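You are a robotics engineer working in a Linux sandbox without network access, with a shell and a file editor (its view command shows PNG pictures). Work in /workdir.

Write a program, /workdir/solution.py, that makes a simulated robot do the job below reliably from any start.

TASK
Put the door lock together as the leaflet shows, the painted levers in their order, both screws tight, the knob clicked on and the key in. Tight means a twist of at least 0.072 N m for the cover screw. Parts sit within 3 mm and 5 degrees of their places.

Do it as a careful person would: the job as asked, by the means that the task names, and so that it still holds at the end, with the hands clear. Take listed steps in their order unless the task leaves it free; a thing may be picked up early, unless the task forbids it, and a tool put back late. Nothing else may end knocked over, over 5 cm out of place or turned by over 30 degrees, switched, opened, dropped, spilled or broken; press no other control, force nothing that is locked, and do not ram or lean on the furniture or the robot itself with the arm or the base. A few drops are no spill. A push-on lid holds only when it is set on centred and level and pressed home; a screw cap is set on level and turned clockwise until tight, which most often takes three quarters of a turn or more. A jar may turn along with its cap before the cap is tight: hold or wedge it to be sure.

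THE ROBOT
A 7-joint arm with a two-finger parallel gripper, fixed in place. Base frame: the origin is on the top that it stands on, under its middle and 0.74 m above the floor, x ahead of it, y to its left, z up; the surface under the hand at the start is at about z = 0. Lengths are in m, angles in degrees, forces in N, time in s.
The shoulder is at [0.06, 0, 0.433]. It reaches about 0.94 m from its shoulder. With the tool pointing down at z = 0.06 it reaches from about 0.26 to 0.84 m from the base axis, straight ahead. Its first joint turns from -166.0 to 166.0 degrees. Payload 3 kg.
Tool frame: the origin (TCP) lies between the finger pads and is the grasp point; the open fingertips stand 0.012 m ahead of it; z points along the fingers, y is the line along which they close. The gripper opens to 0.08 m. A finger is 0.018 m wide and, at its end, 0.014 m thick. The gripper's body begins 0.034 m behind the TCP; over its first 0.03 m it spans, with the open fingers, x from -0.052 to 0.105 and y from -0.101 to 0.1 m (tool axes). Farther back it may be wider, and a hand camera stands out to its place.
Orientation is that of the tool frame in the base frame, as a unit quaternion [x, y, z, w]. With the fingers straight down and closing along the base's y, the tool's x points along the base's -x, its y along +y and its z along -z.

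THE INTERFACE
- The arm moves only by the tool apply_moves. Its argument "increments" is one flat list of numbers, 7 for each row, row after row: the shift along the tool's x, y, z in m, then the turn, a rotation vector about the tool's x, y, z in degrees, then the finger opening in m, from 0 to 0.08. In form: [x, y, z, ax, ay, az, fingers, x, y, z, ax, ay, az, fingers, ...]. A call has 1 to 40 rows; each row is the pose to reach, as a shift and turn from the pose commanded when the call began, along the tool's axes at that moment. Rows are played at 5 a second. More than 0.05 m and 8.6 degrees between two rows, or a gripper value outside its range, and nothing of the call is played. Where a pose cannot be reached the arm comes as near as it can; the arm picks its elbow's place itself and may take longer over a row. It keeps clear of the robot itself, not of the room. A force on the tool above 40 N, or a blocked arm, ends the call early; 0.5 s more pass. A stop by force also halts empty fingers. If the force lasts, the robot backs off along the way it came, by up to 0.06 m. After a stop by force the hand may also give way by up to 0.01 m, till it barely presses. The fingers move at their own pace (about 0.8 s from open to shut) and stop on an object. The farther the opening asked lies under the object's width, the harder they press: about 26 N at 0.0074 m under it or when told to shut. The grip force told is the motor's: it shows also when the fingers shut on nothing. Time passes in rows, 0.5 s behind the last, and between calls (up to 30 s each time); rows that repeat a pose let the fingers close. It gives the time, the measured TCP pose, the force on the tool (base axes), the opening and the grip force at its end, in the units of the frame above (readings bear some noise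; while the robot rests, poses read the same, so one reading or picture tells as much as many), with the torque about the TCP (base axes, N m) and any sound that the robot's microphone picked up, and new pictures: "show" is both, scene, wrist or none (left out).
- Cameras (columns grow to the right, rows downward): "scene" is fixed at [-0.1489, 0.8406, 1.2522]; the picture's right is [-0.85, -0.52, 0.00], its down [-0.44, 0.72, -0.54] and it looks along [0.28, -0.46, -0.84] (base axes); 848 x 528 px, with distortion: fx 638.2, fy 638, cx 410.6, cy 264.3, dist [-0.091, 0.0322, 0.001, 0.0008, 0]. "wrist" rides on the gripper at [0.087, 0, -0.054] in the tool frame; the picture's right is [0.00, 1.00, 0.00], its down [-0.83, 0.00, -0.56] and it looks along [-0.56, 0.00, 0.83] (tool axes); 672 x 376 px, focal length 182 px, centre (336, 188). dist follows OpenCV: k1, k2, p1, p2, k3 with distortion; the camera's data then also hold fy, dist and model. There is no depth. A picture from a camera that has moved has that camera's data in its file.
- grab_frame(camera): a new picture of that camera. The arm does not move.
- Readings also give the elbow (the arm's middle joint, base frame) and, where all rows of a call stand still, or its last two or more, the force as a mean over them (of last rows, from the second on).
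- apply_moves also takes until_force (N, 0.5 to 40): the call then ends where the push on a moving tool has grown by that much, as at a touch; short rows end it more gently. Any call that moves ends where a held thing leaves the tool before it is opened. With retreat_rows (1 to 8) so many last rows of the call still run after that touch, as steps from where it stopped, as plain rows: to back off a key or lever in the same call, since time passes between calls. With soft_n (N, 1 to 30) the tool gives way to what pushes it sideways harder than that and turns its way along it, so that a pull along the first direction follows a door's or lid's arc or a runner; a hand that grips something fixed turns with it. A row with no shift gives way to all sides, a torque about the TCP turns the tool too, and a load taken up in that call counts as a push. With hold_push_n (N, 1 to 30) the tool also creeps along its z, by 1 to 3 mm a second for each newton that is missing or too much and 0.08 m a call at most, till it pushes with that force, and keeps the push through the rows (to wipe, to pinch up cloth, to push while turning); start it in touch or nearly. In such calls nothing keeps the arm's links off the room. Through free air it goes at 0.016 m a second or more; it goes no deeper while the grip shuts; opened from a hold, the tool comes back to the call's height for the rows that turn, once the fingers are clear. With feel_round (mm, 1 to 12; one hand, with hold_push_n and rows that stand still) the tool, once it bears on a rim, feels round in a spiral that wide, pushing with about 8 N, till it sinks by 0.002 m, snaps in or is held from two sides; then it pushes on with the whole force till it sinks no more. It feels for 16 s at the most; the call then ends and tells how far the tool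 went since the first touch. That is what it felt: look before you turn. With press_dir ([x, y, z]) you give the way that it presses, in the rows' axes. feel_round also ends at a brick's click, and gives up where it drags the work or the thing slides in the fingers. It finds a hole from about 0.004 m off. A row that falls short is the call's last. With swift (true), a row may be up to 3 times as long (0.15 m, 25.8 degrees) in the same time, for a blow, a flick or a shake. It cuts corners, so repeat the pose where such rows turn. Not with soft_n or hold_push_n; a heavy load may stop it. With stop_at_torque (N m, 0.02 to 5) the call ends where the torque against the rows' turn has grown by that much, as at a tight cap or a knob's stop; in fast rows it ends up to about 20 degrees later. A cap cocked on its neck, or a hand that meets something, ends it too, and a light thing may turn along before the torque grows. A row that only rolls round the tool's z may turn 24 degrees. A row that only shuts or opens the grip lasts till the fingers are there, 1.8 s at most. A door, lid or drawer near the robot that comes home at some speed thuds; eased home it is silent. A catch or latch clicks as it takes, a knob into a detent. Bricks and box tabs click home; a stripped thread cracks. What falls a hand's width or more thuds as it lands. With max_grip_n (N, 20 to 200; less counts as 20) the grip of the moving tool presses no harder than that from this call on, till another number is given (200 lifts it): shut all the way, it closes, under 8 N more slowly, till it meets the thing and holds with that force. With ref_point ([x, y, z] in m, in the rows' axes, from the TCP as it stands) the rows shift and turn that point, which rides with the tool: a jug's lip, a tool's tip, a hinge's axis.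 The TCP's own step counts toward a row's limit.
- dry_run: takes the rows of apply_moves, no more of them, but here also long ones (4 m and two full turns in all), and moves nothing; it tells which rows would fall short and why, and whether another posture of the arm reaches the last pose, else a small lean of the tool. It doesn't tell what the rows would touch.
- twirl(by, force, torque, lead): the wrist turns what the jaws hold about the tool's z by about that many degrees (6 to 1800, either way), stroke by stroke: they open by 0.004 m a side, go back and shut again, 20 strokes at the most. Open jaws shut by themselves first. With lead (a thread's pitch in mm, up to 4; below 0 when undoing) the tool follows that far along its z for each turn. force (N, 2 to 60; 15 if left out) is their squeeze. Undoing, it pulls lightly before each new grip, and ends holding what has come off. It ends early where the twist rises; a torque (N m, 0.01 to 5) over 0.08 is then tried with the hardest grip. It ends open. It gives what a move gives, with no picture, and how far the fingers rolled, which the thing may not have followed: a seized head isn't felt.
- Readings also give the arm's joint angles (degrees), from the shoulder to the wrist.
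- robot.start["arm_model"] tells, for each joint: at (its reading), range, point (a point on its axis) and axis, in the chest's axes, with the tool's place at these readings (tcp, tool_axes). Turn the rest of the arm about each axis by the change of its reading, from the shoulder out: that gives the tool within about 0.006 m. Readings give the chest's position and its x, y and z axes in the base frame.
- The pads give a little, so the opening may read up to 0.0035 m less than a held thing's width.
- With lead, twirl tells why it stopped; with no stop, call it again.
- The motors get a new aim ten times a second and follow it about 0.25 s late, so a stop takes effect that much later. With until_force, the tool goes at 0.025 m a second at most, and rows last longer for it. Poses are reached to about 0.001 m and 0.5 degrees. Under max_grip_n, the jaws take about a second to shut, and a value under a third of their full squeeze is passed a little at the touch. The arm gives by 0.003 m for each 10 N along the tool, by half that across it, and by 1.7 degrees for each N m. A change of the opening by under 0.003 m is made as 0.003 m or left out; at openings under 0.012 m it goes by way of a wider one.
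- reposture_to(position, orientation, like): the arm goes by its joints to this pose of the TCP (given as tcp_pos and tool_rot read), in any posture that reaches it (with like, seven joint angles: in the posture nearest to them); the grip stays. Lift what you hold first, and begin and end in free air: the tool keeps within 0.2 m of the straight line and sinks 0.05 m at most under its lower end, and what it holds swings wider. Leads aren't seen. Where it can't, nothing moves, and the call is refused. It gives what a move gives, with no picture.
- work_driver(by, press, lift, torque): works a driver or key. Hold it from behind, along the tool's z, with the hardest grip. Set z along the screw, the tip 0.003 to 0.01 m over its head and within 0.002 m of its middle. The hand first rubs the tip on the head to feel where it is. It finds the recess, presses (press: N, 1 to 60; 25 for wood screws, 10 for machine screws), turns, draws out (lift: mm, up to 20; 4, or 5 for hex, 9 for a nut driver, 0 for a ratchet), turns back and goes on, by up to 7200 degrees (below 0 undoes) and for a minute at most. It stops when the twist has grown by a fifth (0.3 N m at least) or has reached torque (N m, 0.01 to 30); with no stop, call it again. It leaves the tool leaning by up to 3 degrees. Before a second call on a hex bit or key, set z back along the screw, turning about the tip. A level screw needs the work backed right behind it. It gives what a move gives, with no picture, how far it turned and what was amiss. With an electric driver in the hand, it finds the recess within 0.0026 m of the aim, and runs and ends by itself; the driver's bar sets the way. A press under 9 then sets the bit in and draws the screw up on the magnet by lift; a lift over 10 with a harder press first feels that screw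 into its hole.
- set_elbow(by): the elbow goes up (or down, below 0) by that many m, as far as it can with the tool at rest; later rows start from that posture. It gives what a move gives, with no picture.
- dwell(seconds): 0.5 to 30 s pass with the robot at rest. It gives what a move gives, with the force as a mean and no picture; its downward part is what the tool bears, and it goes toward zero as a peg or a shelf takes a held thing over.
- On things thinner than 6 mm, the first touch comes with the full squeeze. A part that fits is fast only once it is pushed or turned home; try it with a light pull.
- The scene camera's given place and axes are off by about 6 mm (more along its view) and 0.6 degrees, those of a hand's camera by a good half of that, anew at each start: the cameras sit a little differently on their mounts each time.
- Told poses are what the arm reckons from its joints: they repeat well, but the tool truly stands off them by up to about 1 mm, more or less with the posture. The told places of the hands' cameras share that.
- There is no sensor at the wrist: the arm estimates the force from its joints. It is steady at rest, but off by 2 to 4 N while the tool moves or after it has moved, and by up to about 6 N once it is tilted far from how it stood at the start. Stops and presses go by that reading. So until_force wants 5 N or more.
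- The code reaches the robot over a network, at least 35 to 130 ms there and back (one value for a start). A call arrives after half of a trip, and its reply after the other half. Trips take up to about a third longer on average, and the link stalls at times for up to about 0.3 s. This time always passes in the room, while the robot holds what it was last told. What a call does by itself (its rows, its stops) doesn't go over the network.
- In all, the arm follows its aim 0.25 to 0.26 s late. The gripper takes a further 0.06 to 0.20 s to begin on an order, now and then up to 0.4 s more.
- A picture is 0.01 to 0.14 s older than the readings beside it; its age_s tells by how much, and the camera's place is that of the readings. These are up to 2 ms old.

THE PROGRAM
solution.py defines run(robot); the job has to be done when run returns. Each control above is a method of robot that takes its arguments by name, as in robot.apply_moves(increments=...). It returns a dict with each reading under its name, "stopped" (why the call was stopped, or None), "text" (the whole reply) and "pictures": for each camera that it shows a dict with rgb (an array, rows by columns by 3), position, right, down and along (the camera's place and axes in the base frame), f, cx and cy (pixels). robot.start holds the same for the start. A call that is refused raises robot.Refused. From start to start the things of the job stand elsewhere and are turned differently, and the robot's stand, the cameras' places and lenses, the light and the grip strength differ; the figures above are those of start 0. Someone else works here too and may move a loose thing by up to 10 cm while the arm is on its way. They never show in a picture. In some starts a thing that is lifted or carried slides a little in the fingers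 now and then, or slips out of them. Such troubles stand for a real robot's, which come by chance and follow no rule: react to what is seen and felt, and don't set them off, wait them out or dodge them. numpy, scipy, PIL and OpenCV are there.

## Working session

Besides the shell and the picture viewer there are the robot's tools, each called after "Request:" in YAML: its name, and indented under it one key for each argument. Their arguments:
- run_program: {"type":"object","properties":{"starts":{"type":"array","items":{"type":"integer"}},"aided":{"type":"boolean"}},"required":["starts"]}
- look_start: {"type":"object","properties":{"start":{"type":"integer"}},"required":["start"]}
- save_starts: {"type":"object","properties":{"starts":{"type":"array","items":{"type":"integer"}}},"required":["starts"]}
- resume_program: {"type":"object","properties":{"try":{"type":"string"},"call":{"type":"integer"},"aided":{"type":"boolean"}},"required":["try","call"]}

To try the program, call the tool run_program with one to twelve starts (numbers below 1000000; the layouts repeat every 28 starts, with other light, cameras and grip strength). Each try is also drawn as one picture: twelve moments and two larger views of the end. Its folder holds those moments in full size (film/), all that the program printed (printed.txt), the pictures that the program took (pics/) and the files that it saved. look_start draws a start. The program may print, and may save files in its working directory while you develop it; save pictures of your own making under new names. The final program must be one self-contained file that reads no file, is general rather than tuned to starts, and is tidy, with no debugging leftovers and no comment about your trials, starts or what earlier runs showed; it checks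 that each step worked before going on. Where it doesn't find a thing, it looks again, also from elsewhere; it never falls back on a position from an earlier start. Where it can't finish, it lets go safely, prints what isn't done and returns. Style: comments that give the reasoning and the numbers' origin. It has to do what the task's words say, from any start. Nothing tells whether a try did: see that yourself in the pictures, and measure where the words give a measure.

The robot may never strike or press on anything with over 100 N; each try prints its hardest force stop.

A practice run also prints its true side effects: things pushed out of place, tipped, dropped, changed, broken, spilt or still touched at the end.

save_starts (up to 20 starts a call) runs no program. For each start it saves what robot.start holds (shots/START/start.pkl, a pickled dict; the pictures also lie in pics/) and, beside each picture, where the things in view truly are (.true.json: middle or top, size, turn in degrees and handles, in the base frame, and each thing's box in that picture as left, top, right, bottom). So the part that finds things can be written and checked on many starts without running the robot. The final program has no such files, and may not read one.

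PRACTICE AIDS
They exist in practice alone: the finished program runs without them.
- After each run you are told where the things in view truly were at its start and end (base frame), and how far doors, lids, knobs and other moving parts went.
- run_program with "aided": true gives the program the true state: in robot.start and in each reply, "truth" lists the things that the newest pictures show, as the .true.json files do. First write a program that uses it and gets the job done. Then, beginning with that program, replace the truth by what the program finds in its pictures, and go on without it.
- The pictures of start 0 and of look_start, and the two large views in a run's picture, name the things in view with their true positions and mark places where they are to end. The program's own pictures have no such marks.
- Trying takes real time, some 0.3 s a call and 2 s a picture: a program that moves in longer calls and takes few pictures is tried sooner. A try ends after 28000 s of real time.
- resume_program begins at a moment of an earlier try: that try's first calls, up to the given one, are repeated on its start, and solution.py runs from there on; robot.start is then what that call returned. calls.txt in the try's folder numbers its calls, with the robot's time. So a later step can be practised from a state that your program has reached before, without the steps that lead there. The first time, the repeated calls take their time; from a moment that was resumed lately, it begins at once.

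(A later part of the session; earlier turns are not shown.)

View /workdir/v/a0.png

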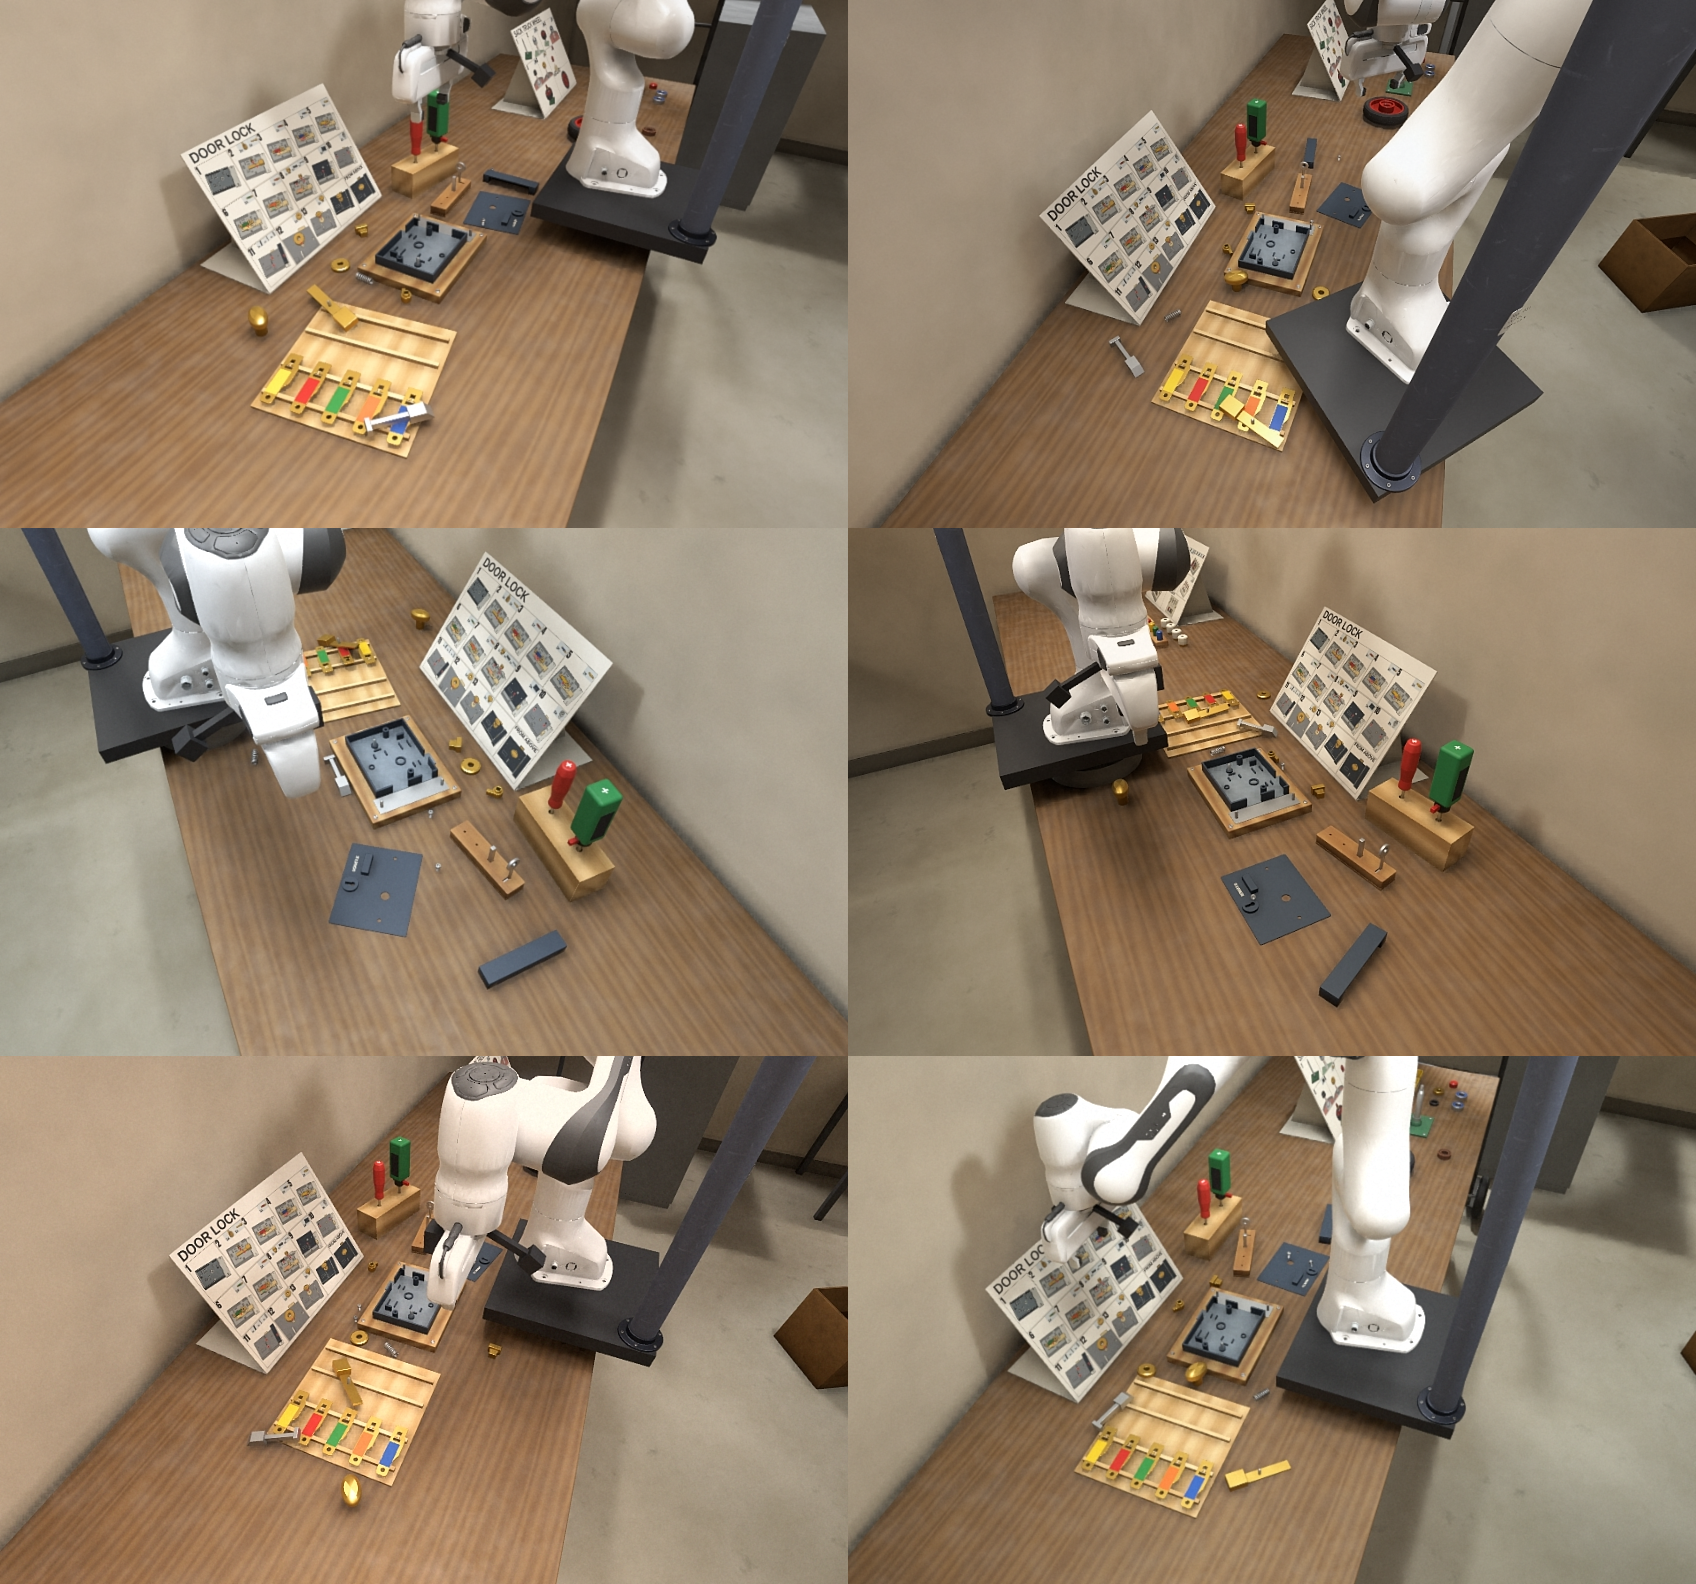

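```bash
cd /workdir; mkdir -p dev; cat > dev/cam.py <<'EOF'
import numpy as np, cv2, json, pickle
class Cam:
    def __init__(s,d,rgb=None):
        s.p=np.array(d['position'],float)
        s.R=np.array([d['right'],d['down'],d['along']],float)
        u,_,vt=np.linalg.svd(s.R); s.R=u@vt
        s.f=d['f']; s.fy=d.get('fy',d['f']); s.cx=d['cx']; s.cy=d['cy']
        s.dist=np.array(d.get('dist',[0]*5),float)
        s.K=np.array([[s.f,0,s.cx],[0,s.fy,s.cy],[0,0,1]])
        s.rgb=d.get('rgb',rgb)
    def proj(s,P):
        P=np.asarray(P,float); q=(P-s.p)@s.R.T
        x=q[...,0]/q[...,2]; y=q[...,1]/q[...,2]
        k1,k2,p1,p2,k3=s.dist; r2=x*x+y*y; g=1+k1*r2+k2*r2*r2+k3*r2**3
        xd=x*g+2*p1*x*y+p2*(r2+2*x*x); yd=y*g+p1*(r2+2*y*y)+2*p2*x*y
        return np.stack([s.f*xd+s.cx,s.fy*yd+s.cy],-1)
    def ray(s,uv):
        uv=np.asarray(uv,float); sh=uv.shape
        n=cv2.undistortPoints(uv.reshape(-1,1,2),s.K,s.dist).reshape(-1,2)
        d=np.c_[n,np.ones(len(n))]@s.R
        return (d/np.linalg.norm(d,axis=1)[:,None]).reshape(sh[:-1]+(3,))
    def hit(s,uv,z=0):
        d=s.ray(uv); return s.p+d*((z-s.p[2])/d[...,2])[...,None]
def load(path):
    return Cam(json.load(open(path[:-4]+'.json')),cv2.imread(path)[...,::-1].copy())
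def tri(cs,uvs):
    A=np.zeros((3,3));b=np.zeros(3)
    for c,uv in zip(cs,uvs):
        d=c.ray(uv); M=np.eye(3)-np.outer(d,d); A+=M; b+=M@c.p
    return np.linalg.solve(A,b)
EOF
cd dev; python3 -c "
from cam import *
c=load('../shots/0/pics/000_scene.png')
print(c.hit([[355,190],[249,307],[385,205],[446,238],[395,310],[326,274],[443,282],[594,364],[186,272]]))
for z in (.15,.2,.22,.25): print(z,c.hit([[292,82],[163,208]],z))
print(c.hit([[443,282],[594,358],[480,212]],.1))
"
cat ../runs/003_start1/pics/000_wrist.json; ls ../runs/* ; for i in 1 2 3 4 28 56; do cat ../shots/$i/pics/000_wrist.json; echo; done
```

```text
[[ 0.50593484  0.03293183  0.        ]
 [ 0.52142789  0.43764601  0.        ]
 [ 0.41505455  0.03422086  0.        ]
 [ 0.23600527  0.04291113  0.        ]
 [ 0.23643427  0.27294134  0.        ]
 [ 0.42325     0.27560519  0.        ]
 [ 0.18106137  0.15386745  0.        ]
 [-0.19687148  0.1643998   0.        ]
 [ 0.70859456  0.44242819  0.        ]]
0.15 [[ 0.76595575 -0.0826813   0.15      ]
 [ 0.76515091  0.39118367  0.15      ]]
0.2 [[ 0.7244544  -0.04079773  0.2       ]
 [ 0.72368607  0.41157091  0.2       ]]
0.22 [[ 0.70785386 -0.02404431  0.22      ]
 [ 0.70710014  0.41972581  0.22      ]]
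0.25 [[0.68295305 0.00108583 0.25      ]
 [0.68222123 0.43195815 0.25      ]]
[[ 0.15471084  0.20870953  0.1       ]
 [-0.18802335  0.20640082  0.1       ]
 [ 0.17483931  0.00357275  0.1       ]]
{"position": [0.3969, -0.0362, 0.318], "right": [0.0005, 1.0, -0.0007], "down": [0.8278, 0.0, 0.561], "along": [0.561, -0.0008, -0.8278], "f": 181.7, "cx": 336.0, "cy": 188.0, "age_s": 0.018}pics
{"position": [0.3969, -0.0362, 0.318], "right": [0.0005, 1.0, -0.0007], "down": [0.8278, 0.0, 0.561], "along": [0.561, -0.0008, -0.8278], "f": 181.7, "cx": 336.0, "cy": 188.0, "age_s": 0.018}
{"position": [0.3691, -0.3083, 0.3236], "right": [0.0, 1.0, 0.0002], "down": [0.8264, -0.0001, 0.5631], "along": [0.5631, 0.0001, -0.8264], "f": 181.7, "cx": 336.0, "cy": 188.0, "age_s": 0.02}
{"position": [0.3746, -0.149, 0.3451], "right": [0.0012, 1.0, 0.0011], "down": [0.8266, -0.0016, 0.5629], "along": [0.5629, 0.0002, -0.8266], "f": 181.7, "cx": 336.0, "cy": 188.0, "age_s": 0.037}
{"position": [0.1044, 0.4653, 0.3705], "right": [-0.0001, 1.0, -0.0002], "down": [0.8269, 0.0001, 0.5624], "along": [0.5624, -0.0001, -0.8269], "f": 181.7, "cx": 336.0, "cy": 188.0, "age_s": 0.044}
{"position": [0.2718, 0.3276, 0.3546], "right": [0.0001, 1.0, 0.0], "down": [0.8273, -0.0001, 0.5618], "along": [0.5618, -0.0001, -0.8273], "f": 181.7, "cx": 336.0, "cy": 188.0, "age_s": 0.044}
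{"position": [0.4202, 0.1101, 0.3216], "right": [0.0007, 1.0, -0.0006], "down": [0.8275, -0.0003, 0.5616], "along": [0.5616, -0.0009, -0.8275], "f": 181.7, "cx": 336.0, "cy": 188.0, "age_s": 0.043}
```

```bash
cd /workdir; cat > dev/base0.py <<'EOF'
import numpy as np, cv2, pickle, time, os
from scipy.spatial.transform import Rotation as Rot
def down(yaw, tilt=0.0):
    return Rot.from_euler('z',yaw,degrees=True).as_matrix()@Rot.from_euler('y',-tilt,degrees=True).as_matrix()@np.diag([-1.,1,-1])
class Arm:
    def __init__(s,robot):
        s.robot=robot; s.take(robot.start); s.g=s.r['gripper_width']; s.g=min(s.g,0.08)
    def take(s,r):
        s.r=r; s.p=np.array(r['tcp_pos']); s.R=Rot.from_quat(r['tool_rot']).as_matrix(); return r
    def rows(s,p,R,g,step=0.04,ang=8):
        d=s.R.T@(np.array(p)-s.p); w=Rot.from_matrix(s.R.T@R).as_rotvec(degrees=True)
        n=int(max(1,np.ceil(np.linalg.norm(d)/step),np.ceil(np.linalg.norm(w)/ang)))
        return [[*(d*k/n),*(w*k/n),g] for k in range(1,n+1)]
    def go(s,p,R=None,g=None,step=0.04,**kw):
        if R is None: R=s.R
        if g is not None: s.g=g
        while True:
            rows=s.rows(p,R,s.g,step)
            r=s.take(s.robot.apply_moves(increments=[float(x) for row in rows[:40] for x in row],**kw))
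            if len(rows)<=40 or r['stopped']: break
        print('go',np.round(p,4),'->',s.p,r['stopped'],'ang',round(np.degrees(Rot.from_matrix(s.R.T@R).magnitude()),2),r['ft_force'],r['joint angles'],r['clock'])
        return r
EOF
cat dev/base0.py - > solution.py <<'EOF'
def run(robot):
    a=Arm(robot)
    print([m for m in dir(robot) if not m.startswith('_')], robot.start.keys())
    n=np.array([-0.83,0,0.56]); up=np.array([0.56,0,0.83])
    R=down(0,35)
    first=True
    for h in (0.06,0.15,0.23):
        for y in (0.10,0.19,0.28,0.37)[::1 if h!=0.15 else -1]:
            c=np.array([0.515,y,0])+up*(h+0.0)+n*0.125
            p=c-R@np.array([0.087,0,-0.054])
            if first: a.go([0.4,0.1,0.3],R)
            r=a.go(p,R,show='wrist')
            if first: print(r['text']); print(r.keys()); print(r.get('truth')); first=False
    a.go([0.35,0.15,0.2],down(0),show='both')
    r=a.go([0.38,0.15,0.08],down(0),show='both')
    print(r.get('truth'))
EOF
```

```text
(no output)
```

Request:
run_program:
  starts: [0]
  aided: true

```text
start 0: the program ran to its end; ended at 26 s after 15 calls; force stops 0; side effects: none; picture: runs/004_start0/film.png
truly, at the start (base frame, m): deadbolt middle [0.194, 0.565, 0.013], turned -89.0 degrees; red-painted lock lever middle [0.386, 0.518, 0.016], turned -88.0 degrees; blue-painted lock lever middle [0.229, 0.513, 0.016], turned -88.0 degrees; yellow-painted lock lever middle [0.436, 0.519, 0.016], turned -88.0 degrees; green-painted lock lever middle [0.333, 0.516, 0.016], turned -88.0 degrees; orange-painted lock lever middle [0.28, 0.514, 0.016], turned -88.0 degrees; latch bolt middle [0.299, 0.423, 0.015], turned 4.0 degrees; lock cover middle [0.207, -0.058, 0.007], turned -92.0 degrees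; bolt keep middle [0.261, -0.216, 0.012], turned -63.0 degrees; follower middle [0.455, 0.104, 0.011], turned -54.0 degrees; latch spring middle [0.273, 0.652, 0.007], turned 92.0 degrees; snib middle [0.44, 0.154, 0.01], turned 84.0 degrees; square spindle middle [0.386, -0.099, 0.033], turned -102.0 degrees; door key middle [0.38, -0.144, 0.042], turned -102.0 degrees; knob rose middle [0.526, 0.519, 0.005], turned -154.0 degrees; cover screw middle [0.461, 0.208, 0.008], turned 157.0 degrees
truly, at the end (base frame, m): deadbolt middle [0.194, 0.565, 0.013], turned -89.0 degrees; red-painted lock lever middle [0.386, 0.518, 0.016], turned -88.0 degrees; blue-painted lock lever middle [0.229, 0.513, 0.016], turned -88.0 degrees; yellow-painted lock lever middle [0.436, 0.519, 0.016], turned -88.0 degrees; green-painted lock lever middle [0.333, 0.516, 0.016], turned -88.0 degrees; orange-painted lock lever middle [0.28, 0.514, 0.016], turned -88.0 degrees; latch bolt middle [0.299, 0.423, 0.015], turned 4.0 degrees; lock cover middle [0.207, -0.058, 0.007], turned -92.0 degrees; bolt keep middle [0.261, -0.216, 0.012], turned -63.0 degrees; follower middle [0.455, 0.104, 0.011], turned -54.0 degrees; latch spring middle [0.273, 0.652, 0.007], turned 92.0 degrees; snib middle [0.44, 0.154, 0.01], turned 84.0 degrees; square spindle middle [0.386, -0.099, 0.033], turned -102.0 degrees; door key middle [0.38, -0.144, 0.042], turned -102.0 degrees; knob rose middle [0.526, 0.519, 0.005], turned -154.0 degrees; cover screw middle [0.461, 0.208, 0.008], turned 157.0 degrees
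21.3, 86.6, 165.1, 54.6, 26.5, -10.9] 24.9
go [0.38 0.15 0.08] -> [0.381  0.1499 0.0792] None ang 0.2 [2.0, -0.1, 0.5] [-94.8, -40.3, 138.7, 147.9, 91.2, 25.3, -39.8] 26.3
[{'name': 'deadbolt', 'centre': [0.194, 0.565, 0.013], 'size': [0.124, 0.03, 0.019], 'yaw': -89.0, 'tilt': 15, 'foot_top_z': [0.0, 0.026]}, {'name': 'red-painted lock lever', 'centre': [0.386, 0.518, 0.016], 'size': [0.102, 0.026, 0.002], 'yaw': -88.0, 'tilt': 0, 'foot_top_z': [0.015, 0.018]}, {'name': 'blue-painted lock lever', 'centre': [0.229, 0.513, 0.016], 'size': [0.102, 0.027, 0.002], 'yaw': -88.0, 'tilt': 0, 'foot_top_z': [0.015, 0.018]}, {'name': 'yellow-painted lock lever', 'centre': [0.436, 0.519, 0.016], 'size': [0.102, 0.029, 0.002], 'yaw': -88.0, 'tilt': 0, 'foot_top_z': [0.015, 0.018]}, {'name': 'green-painted lock lever', 'centre': [0.333, 0.516, 0.016], 'size': [0.102, 0.026, 0.002], 'yaw': -88.0, 'tilt': 0, 'foot_top_z': [0.015, 0.018]}, {'name': 'orange-painted lock lever', 'centre': [0.28, 0.514, 0.016], 'size': [0.102, 0.028, 0.002], 'yaw': -88.0, 'tilt': 0, 'foot_top_z': [0.015, 0.018]}, {'name': 'latch bolt', 'centre': [0.299, 0.423, 0.015], 'size': [0.101, 0.024, 0.017], 'yaw': 4.0, 'tilt': 0, 'foot_top_z': [0.006, 0.023]}, {'name': 'lock cover', 'centre': [0.207, -0.058, 0.007], 'size': [0.16, 0.13, 0.013], 'yaw': -92.0, 'tilt': 0, 'foot_top_z': [0.0, 0.013]}, {'name': 'bolt keep', 'centre': [0.261, -0.216, 0.012], 'size': [0.031, 0.142, 0.024], 'yaw': -63.0, 'tilt': 0, 'foot_top_z': [0.0, 0.024]}, {'name': 'follower', 'centre': [0.455, 0.104, 0.011], 'size': [0.021, 0.031, 0.022], 'yaw': -54.0, 'tilt': 0, 'foot_top_z': [0.0, 0.023]}, {'name': 'latch spring', 'centre': [0.273, 0.652, 0.007], 'size': [0.036, 0.014, 0.014], 'yaw': 92.0, 'tilt': 0, 'foot_top_z': [0.0, 0.014]}, {'name':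 'snib', 'centre': [0.44, 0.154, 0.01], 'size': [0.028, 0.025, 0.019], 'yaw': 84.0, 'tilt': 0, 'foot_top_z': [0.0, 0.019]}, {'name': 'square spindle', 'centre': [0.386, -0.099, 0.033], 'size': [0.008, 0.008, 0.056], 'yaw': -102.0, 'tilt': 0, 'foot_top_z': [0.005, 0.061]}, {'name': 'door key', 'centre': [0.38, -0.144, 0.042], 'size': [0.006, 0.027, 0.073], 'yaw': -102.0, 'tilt': 0, 'foot_top_z': [0.005, 0.078]}, {'name': 'knob rose', 'centre': [0.526, 0.519, 0.005], 'size': [0.04, 0.04, 0.01], 'yaw': -154.0, 'tilt': 0, 'foot_top_z': [0.0, 0.01]}, {'name': 'cover screw', 'centre': [0.461, 0.208, 0.008], 'size': [0.009, 0.009, 0.016], 'yaw': 157.0, 'tilt': 0, 'foot_top_z': [0.0, 0.016]}]
```

```bash
cd /workdir; ls runs/004_start0 runs/004_start0/*/; cut -c1-600 runs/004_start0/printed.txt; cat runs/004_start0/calls.txt | head -5; python3 -c "
import cv2,numpy as np,glob
f=sorted(glob.glob('runs/004_start0/pics/*wrist.png'))
ims=[cv2.imread(x) for x in f]
print(len(ims))
ims=ims[-14:]+[ims[0]]
cv2.imwrite('v/a.png',np.vstack([np.hstack(ims[i:i+3]) for i in range(0,15,3)]))
"
```

```text
runs/004_start0:
calls.txt
film
film.png
pics
printed.txt
solution.py

runs/004_start0/film/:
00_0s.png
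01_7s.png
02_7s.png
03_13s.png
04_13s.png
05_18s.png
06_18s.png
07_25s.png
08_25s.png
09_26s.png
10_26s.png
11_26s.png

runs/004_start0/pics/:
000_scene.json
000_scene.png
000_wrist.json
000_wrist.png
002_wrist.json
002_wrist.png
004_wrist.json
004_wrist.png
005_wrist.json
005_wrist.png
006_wrist.json
006_wrist.png
007_wrist.json
007_wrist.png
009_wrist.json
009_wrist.png
010_wrist.json
010_wrist.png
011_wrist.json
011_wrist.png
012_wrist.json
012_wrist.png
014_wrist.json
014_wrist.png
015_wrist.json
015_wrist.png
016_wrist.json
016_wrist.png
017_scene.json
017_scene.png
017_wrist.json
017_wrist.png
018_scene.json
018_scene.png
018_wrist.json
018_wrist.png
['Refused', 'start'] dict_keys(['stopped', 'text', 'clock', 'tcp_pos', 'tool_rot', 'ft_force', 'wrist_torque', 'gripper_width', 'grip_force', 'joint angles', 'elbow', 'chest position', 'chest axes', 'truth', 'pictures', 'arm_model'])
go [0.4 0.1 0.3] -> [0.3993 0.0998 0.3003] None ang 0.26 [1.7, 0.4, -0.4] [-21.3, -24.8, 65.1, 164.5, 114.6, -2.8, -68.6] 4.4
go [0.5471 0.1    0.1255] -> [0.5479 0.1013 0.1263] None ang 0.36 [1.0, -0.9, -0.1] [-91.6, -62.1, 122.5, 134.8, 139.2, 28.4, -78.0] 7.0
clock: 7.0
tcp_pos: [0.5479, 0.1013, 0.1263]
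tool_rot: [0.001, 0.954, 0.003, 0.301]
ft_force: [1.0, -0.9, -0.1]
wrist_torque: [0.05, -0.05, 0.11]
gripper_width: 0.08
grip_force: 0.1
joint angles: [-91.6, -62.1, 122.5, 134.8, 139.2, 28.4, -78.0]
elbow: [0.138, 0.2979, 0.542]
joints allow a turn about the tool's z of: [250.0, -160.0]
chest position: [-0.0001, -0.0002, 0.4331]
chest axes: [[1.0, 0.0, 0.0], [0.0, 1.0, 0.0], [0.0, 0.0, 1.0]]
dict_keys(['stopped', 'text', 'clock', 'tcp_pos', 'tool_rot', 'ft_force', 'wrist_torque', 'gripper_width', 'grip_force', 'joint angles', 'elbow', "joints allow a turn about the tool's z of", 'chest position', 'chest axes', 'truth', 'pictures'])
[{'name': 'deadbolt', 'centre': [0.194, 0.565, 0.013], 'size': [0.124, 0.03, 0.019], 'yaw': -89.0, 'tilt': 15, 'foot_top_z': [0.0, 0.026]}, {'name': 'red-painted lock lever', 'centre': [0.386, 0.518, 0.016], 'size': [0.102, 0.026, 0.002], 'yaw': -88.0, 'tilt': 0, 'foot_top_z': [0.015, 0.018]}, {'name': 'blue-painted lock lever', 'centre': [0.229, 0.513, 0.016], 'size': [0.102, 0.027, 0.002], 'yaw': -88.0, 'tilt': 0, 'foot_top_z': [0.015, 0.018]}, {'name': 'yellow-painted lock lever', 'centre': [0.436, 0.519, 0.016], 'size': [0.102, 0.029, 0.002], 'yaw': -88.0, 'tilt': 0, 'foot_top_z': [0.015, 
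go [0.5471 0.19   0.1255] -> [0.5468 0.1895 0.124 ] None ang 0.18 [-1.8, -0.6, -0.1] [-89.6, -59.4, 128.4, 126.8, 134.2, 15.9, -69.2] 8.9
go [0.5471 0.28   0.1255] -> [0.5473 0.2798 0.1256] None ang 0.31 [0.1, -0.4, 1.6] [-94.3, -55.6, 139.1, 116.2, 123.5, 1.5, -58.6] 10.1
go [0.5471 0.37   0.1255] -> [0.5463 0.3704 0.1261] None ang 0.38 [0.8, -0.6, -0.3] [-113.3, -53.3, 163.4, 97.3, 124.3, -19.7, -70.2] 11.2
go [0.5975 0.37   0.2002] -> [0.5975 0.369  0.1993] None ang 0.48 [1.0, -1.8, 2.9] [-123.1, -49.8, 164.7, 83.6, 148.8, -27.6, -105.3] 12.5
go [0.5975 0.28   0.2002] -> [0.5976 0.2815 0.2003] None ang 0.16 [1.0, -0.7, 1.0] [-121.2, -41.5, 157.4, 101.7, 145.1, -16.2, -103.5] 14.4
go [0.5975 0.19   0.2002] -> [0.5974 0.1897 0.1993] None ang 0.13 [0.0, 2.0, 1.1] [-120.1, -36.1, 149.2, 115.3, 140.8, -5.3, -103.1] 15.6
go [0.5975 0.1    0.2002] -> [0.5972 0.1    0.2003] None ang 0.26 [0.5, -1.2, 1.5] [-119.1, -33.8, 139.8, 125.1, 133.4, 5.0, -100.9] 16.8
go [0.6423 0.1    0.2666] -> [0.642  0.0996 0.2664] None ang 0.14 [-0.2, 0.5, 1.9] [-124.9, -26.0, 145.2, 126.5, 90.0, -0.6, -62.9] 17.9
go [0.6423 0.19   0.2666] -> [0.6431 0.1893 0.2668] None ang 0.4 [0.7, -0.9, 1.2] [-104.9, -35.2, 132.2, 125.1, 75.3, 3.5, -34.7] 20.0
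go [0.6423 0.28   0.2666] -> [0.642  0.2801 0.2661] None ang 0.32 [0.7, -1.5, 0.5] [-92.9, -45.7, 124.2, 119.7, 65.7, 11.3, -13.3] 21.2
go [0.6423 0.37   0.2666] -> [0.6427 0.3705 0.2673] None ang 0.31 [0.2, -1.4, 1.3] [-87.3, -55.6, 119.9, 110.3, 59.6, 19.3, 3.0] 22.3
go [0.35 0.15 0.2 ] -> [0.3503 0.1486 0.2001] None ang 0.47 [0.2, -1.1, 0.0] [-45.3, -21.3, 86.6, 165.1, 54.6, 26.5, -10.9] 24.9
go [0.38 0.15 0.08] -> [0.381  0.1499 0.0792] None ang 0.2 [2.0, -0.1, 0.5] [-94.8, -40.3, 138.7, 147.9, 91.2, 25.3, -39.8] 26.3
[{'name': 'deadbolt', 'centre': [0.194, 0.565, 0.013], 'size': [0.124, 0.03, 0.019], 'yaw': -89.0, 'tilt': 15, 'foot_top_z': [0.0, 0.026]}, {'name': 'red-painted lock lever', 'centre': [0.386, 0.518, 0.016], 'size': [0.102, 0.026, 0.002], 'yaw': -88.0, 'tilt': 0, 'foot_top_z': [0.015, 0.018]}, {'name': 'blue-painted lock lever', 'centre': [0.229, 0.513, 0.016], 'size': [0.102, 0.027, 0.002], 'yaw': -88.0, 'tilt': 0, 'foot_top_z': [0.015, 0.018]}, {'name': 'yellow-painted lock lever', 'centre': [0.436, 0.519, 0.016], 'size': [0.102, 0.029, 0.002], 'yaw': -88.0, 'tilt': 0, 'foot_top_z': [0.015, 
1 4.4 s apply_moves
2 7.0 s apply_moves
3 8.9 s apply_moves
4 10.1 s apply_moves
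5 11.2 s apply_moves
15
```

View /workdir/v/a.png

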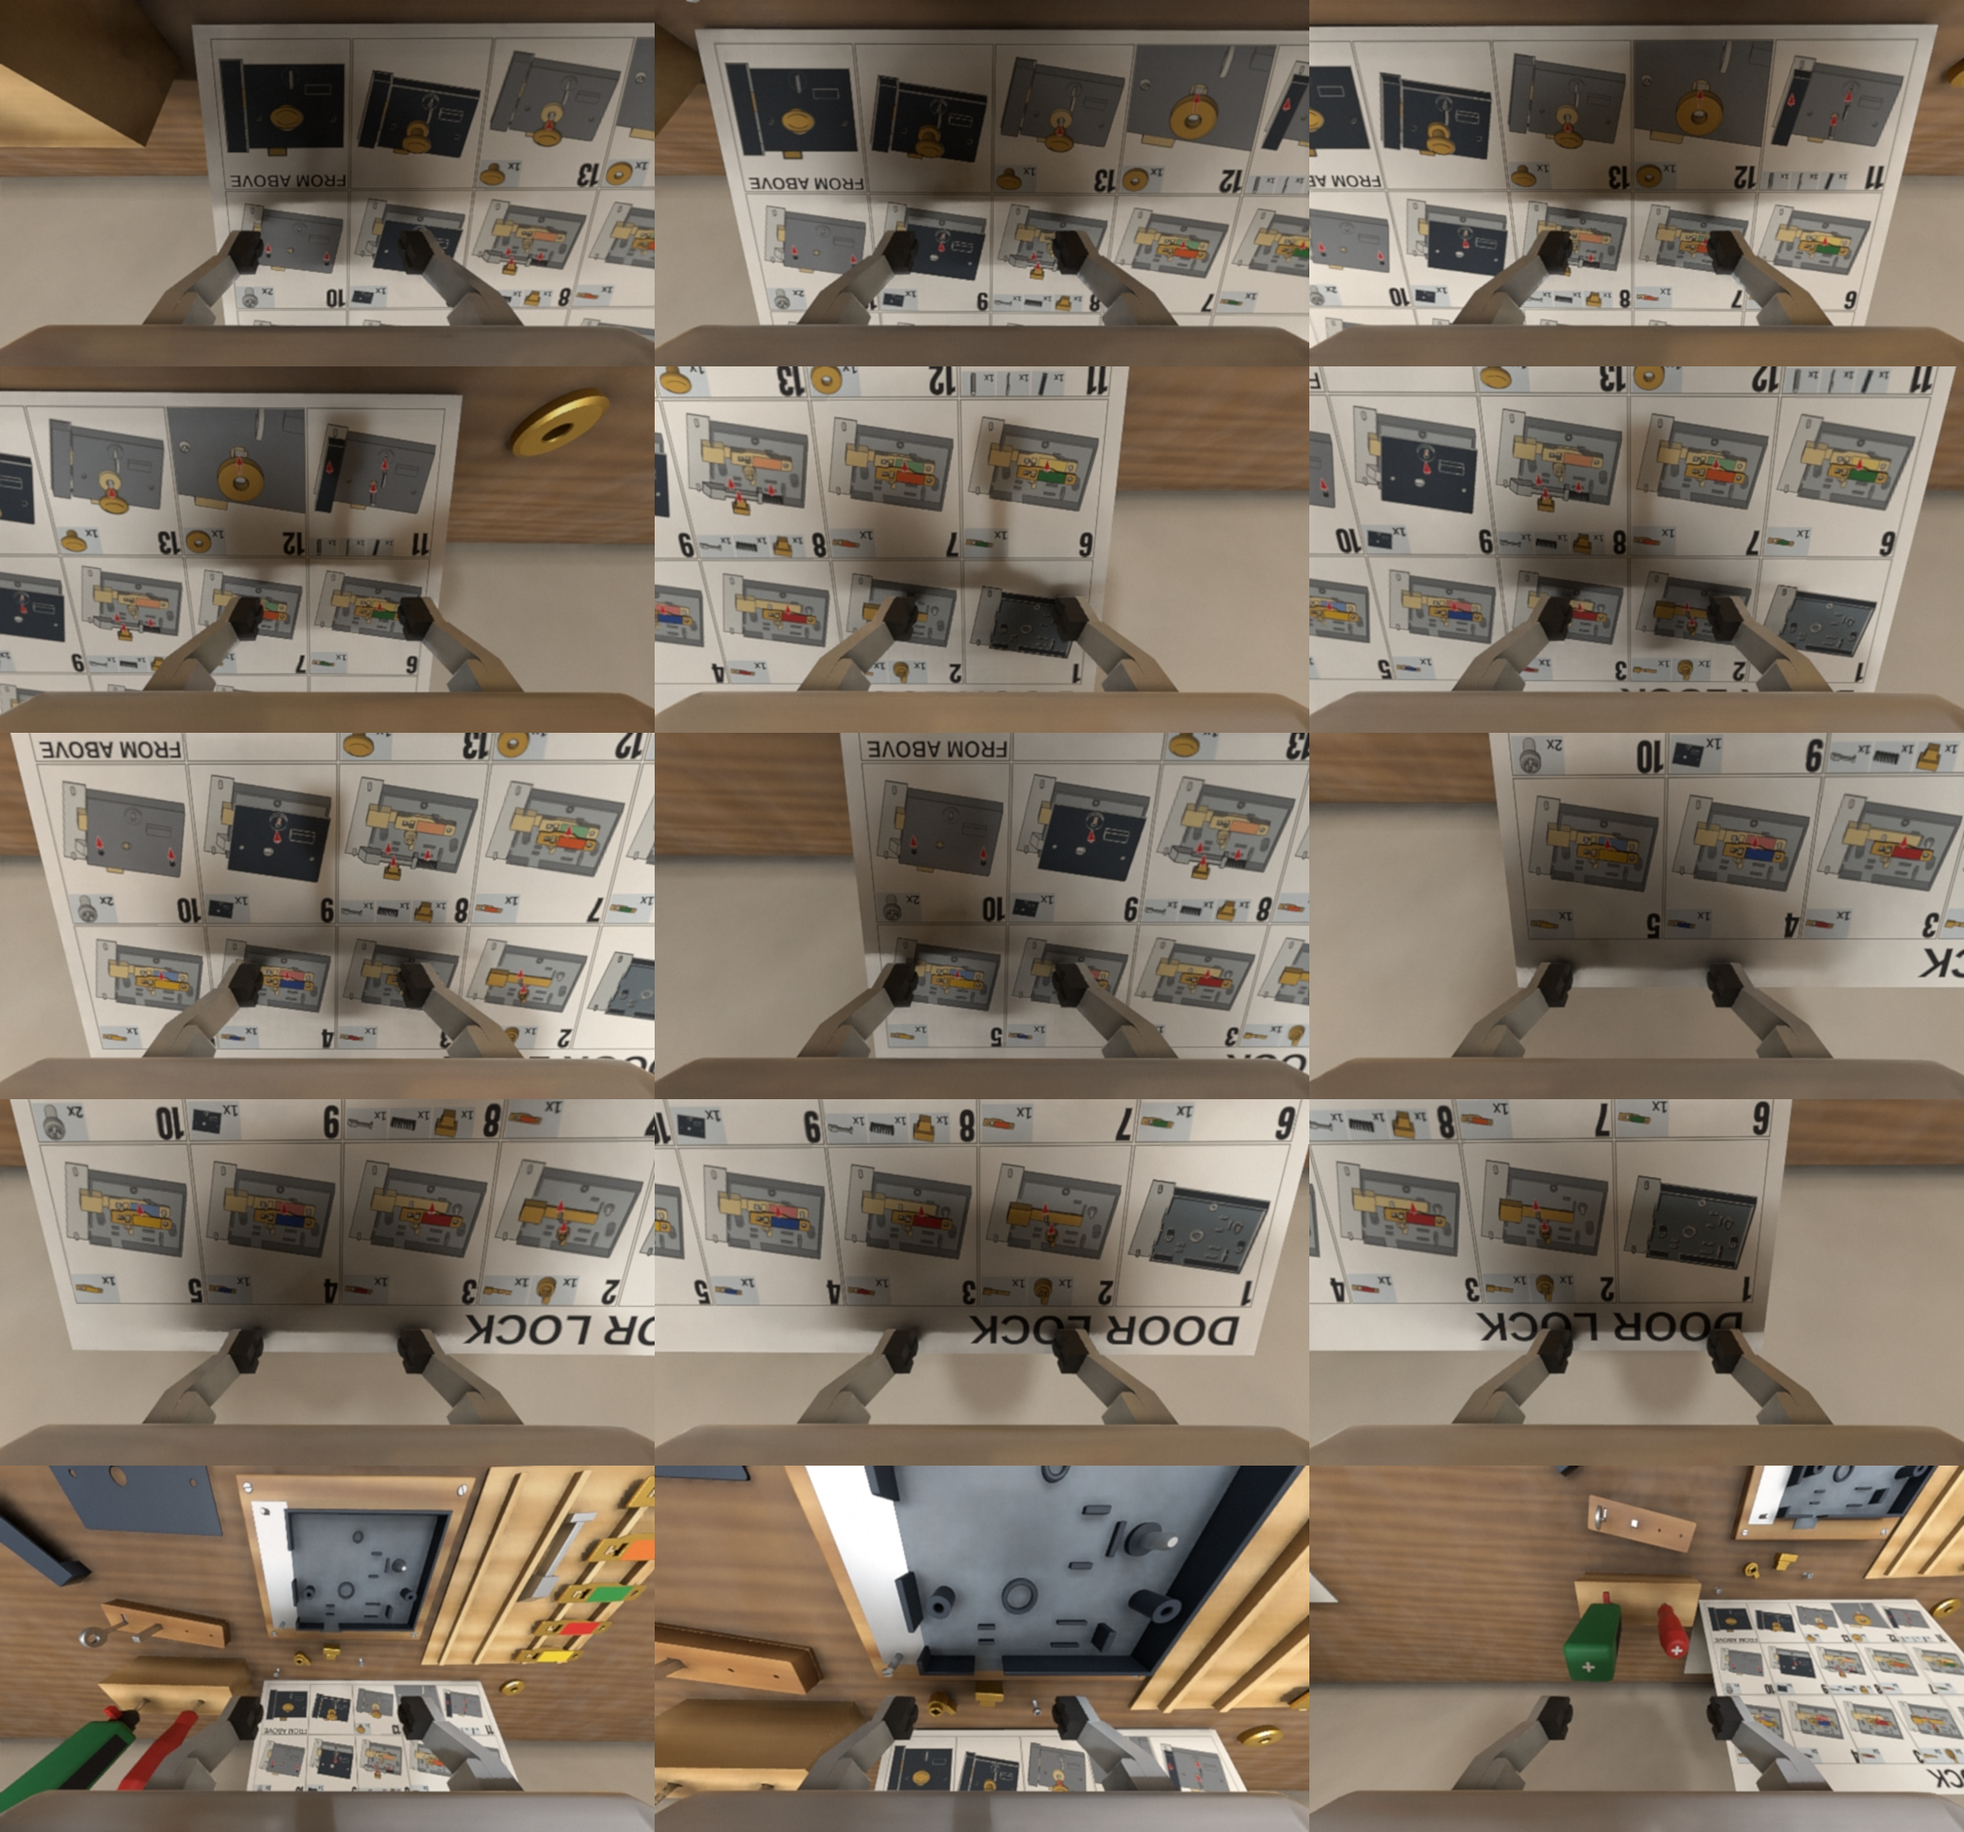

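```bash
cd /workdir/dev; python3 -c "
from cam import *
D='../runs/004_start0/pics/'
def cut(n,u,v):
    c=load(D+f'{n:03d}_wrist.png')
    nn=np.array([-0.83,0,0.56]); up=np.array([0.56,0,0.83]); o=np.array([0.515,0.2,0])
    d=c.ray([u,v]); P=c.p+d*((o-c.p)@nn)/(d@nn)
    a,b=np.meshgrid(np.linspace(.043,-.043,600),np.linspace(.043,-.035,540))
    uv=c.proj(P+a[...,None]*np.array([0,1,0])+b[...,None]*up).astype(np.float32)
    im=cv2.remap(c.rgb,uv[...,0],uv[...,1],cv2.INTER_LANCZOS4).astype(float)
    im=(np.clip(im/np.percentile(im,92,axis=(0,1)),0,1)**0.8*255).astype(np.uint8)
    return im[...,::-1]
L=[cut(16,392,130),cut(15,405,120),cut(15,268,120),cut(9,243,105),cut(11,420,105),cut(11,278,105),cut(7,385,105),cut(6,257,95),cut(2,292,115)]
cv2.imwrite('../v/a.png',np.vstack([np.hstack(L[i:i+3]) for i in (0,3,6)]))
"
```

```text
(no output)
```

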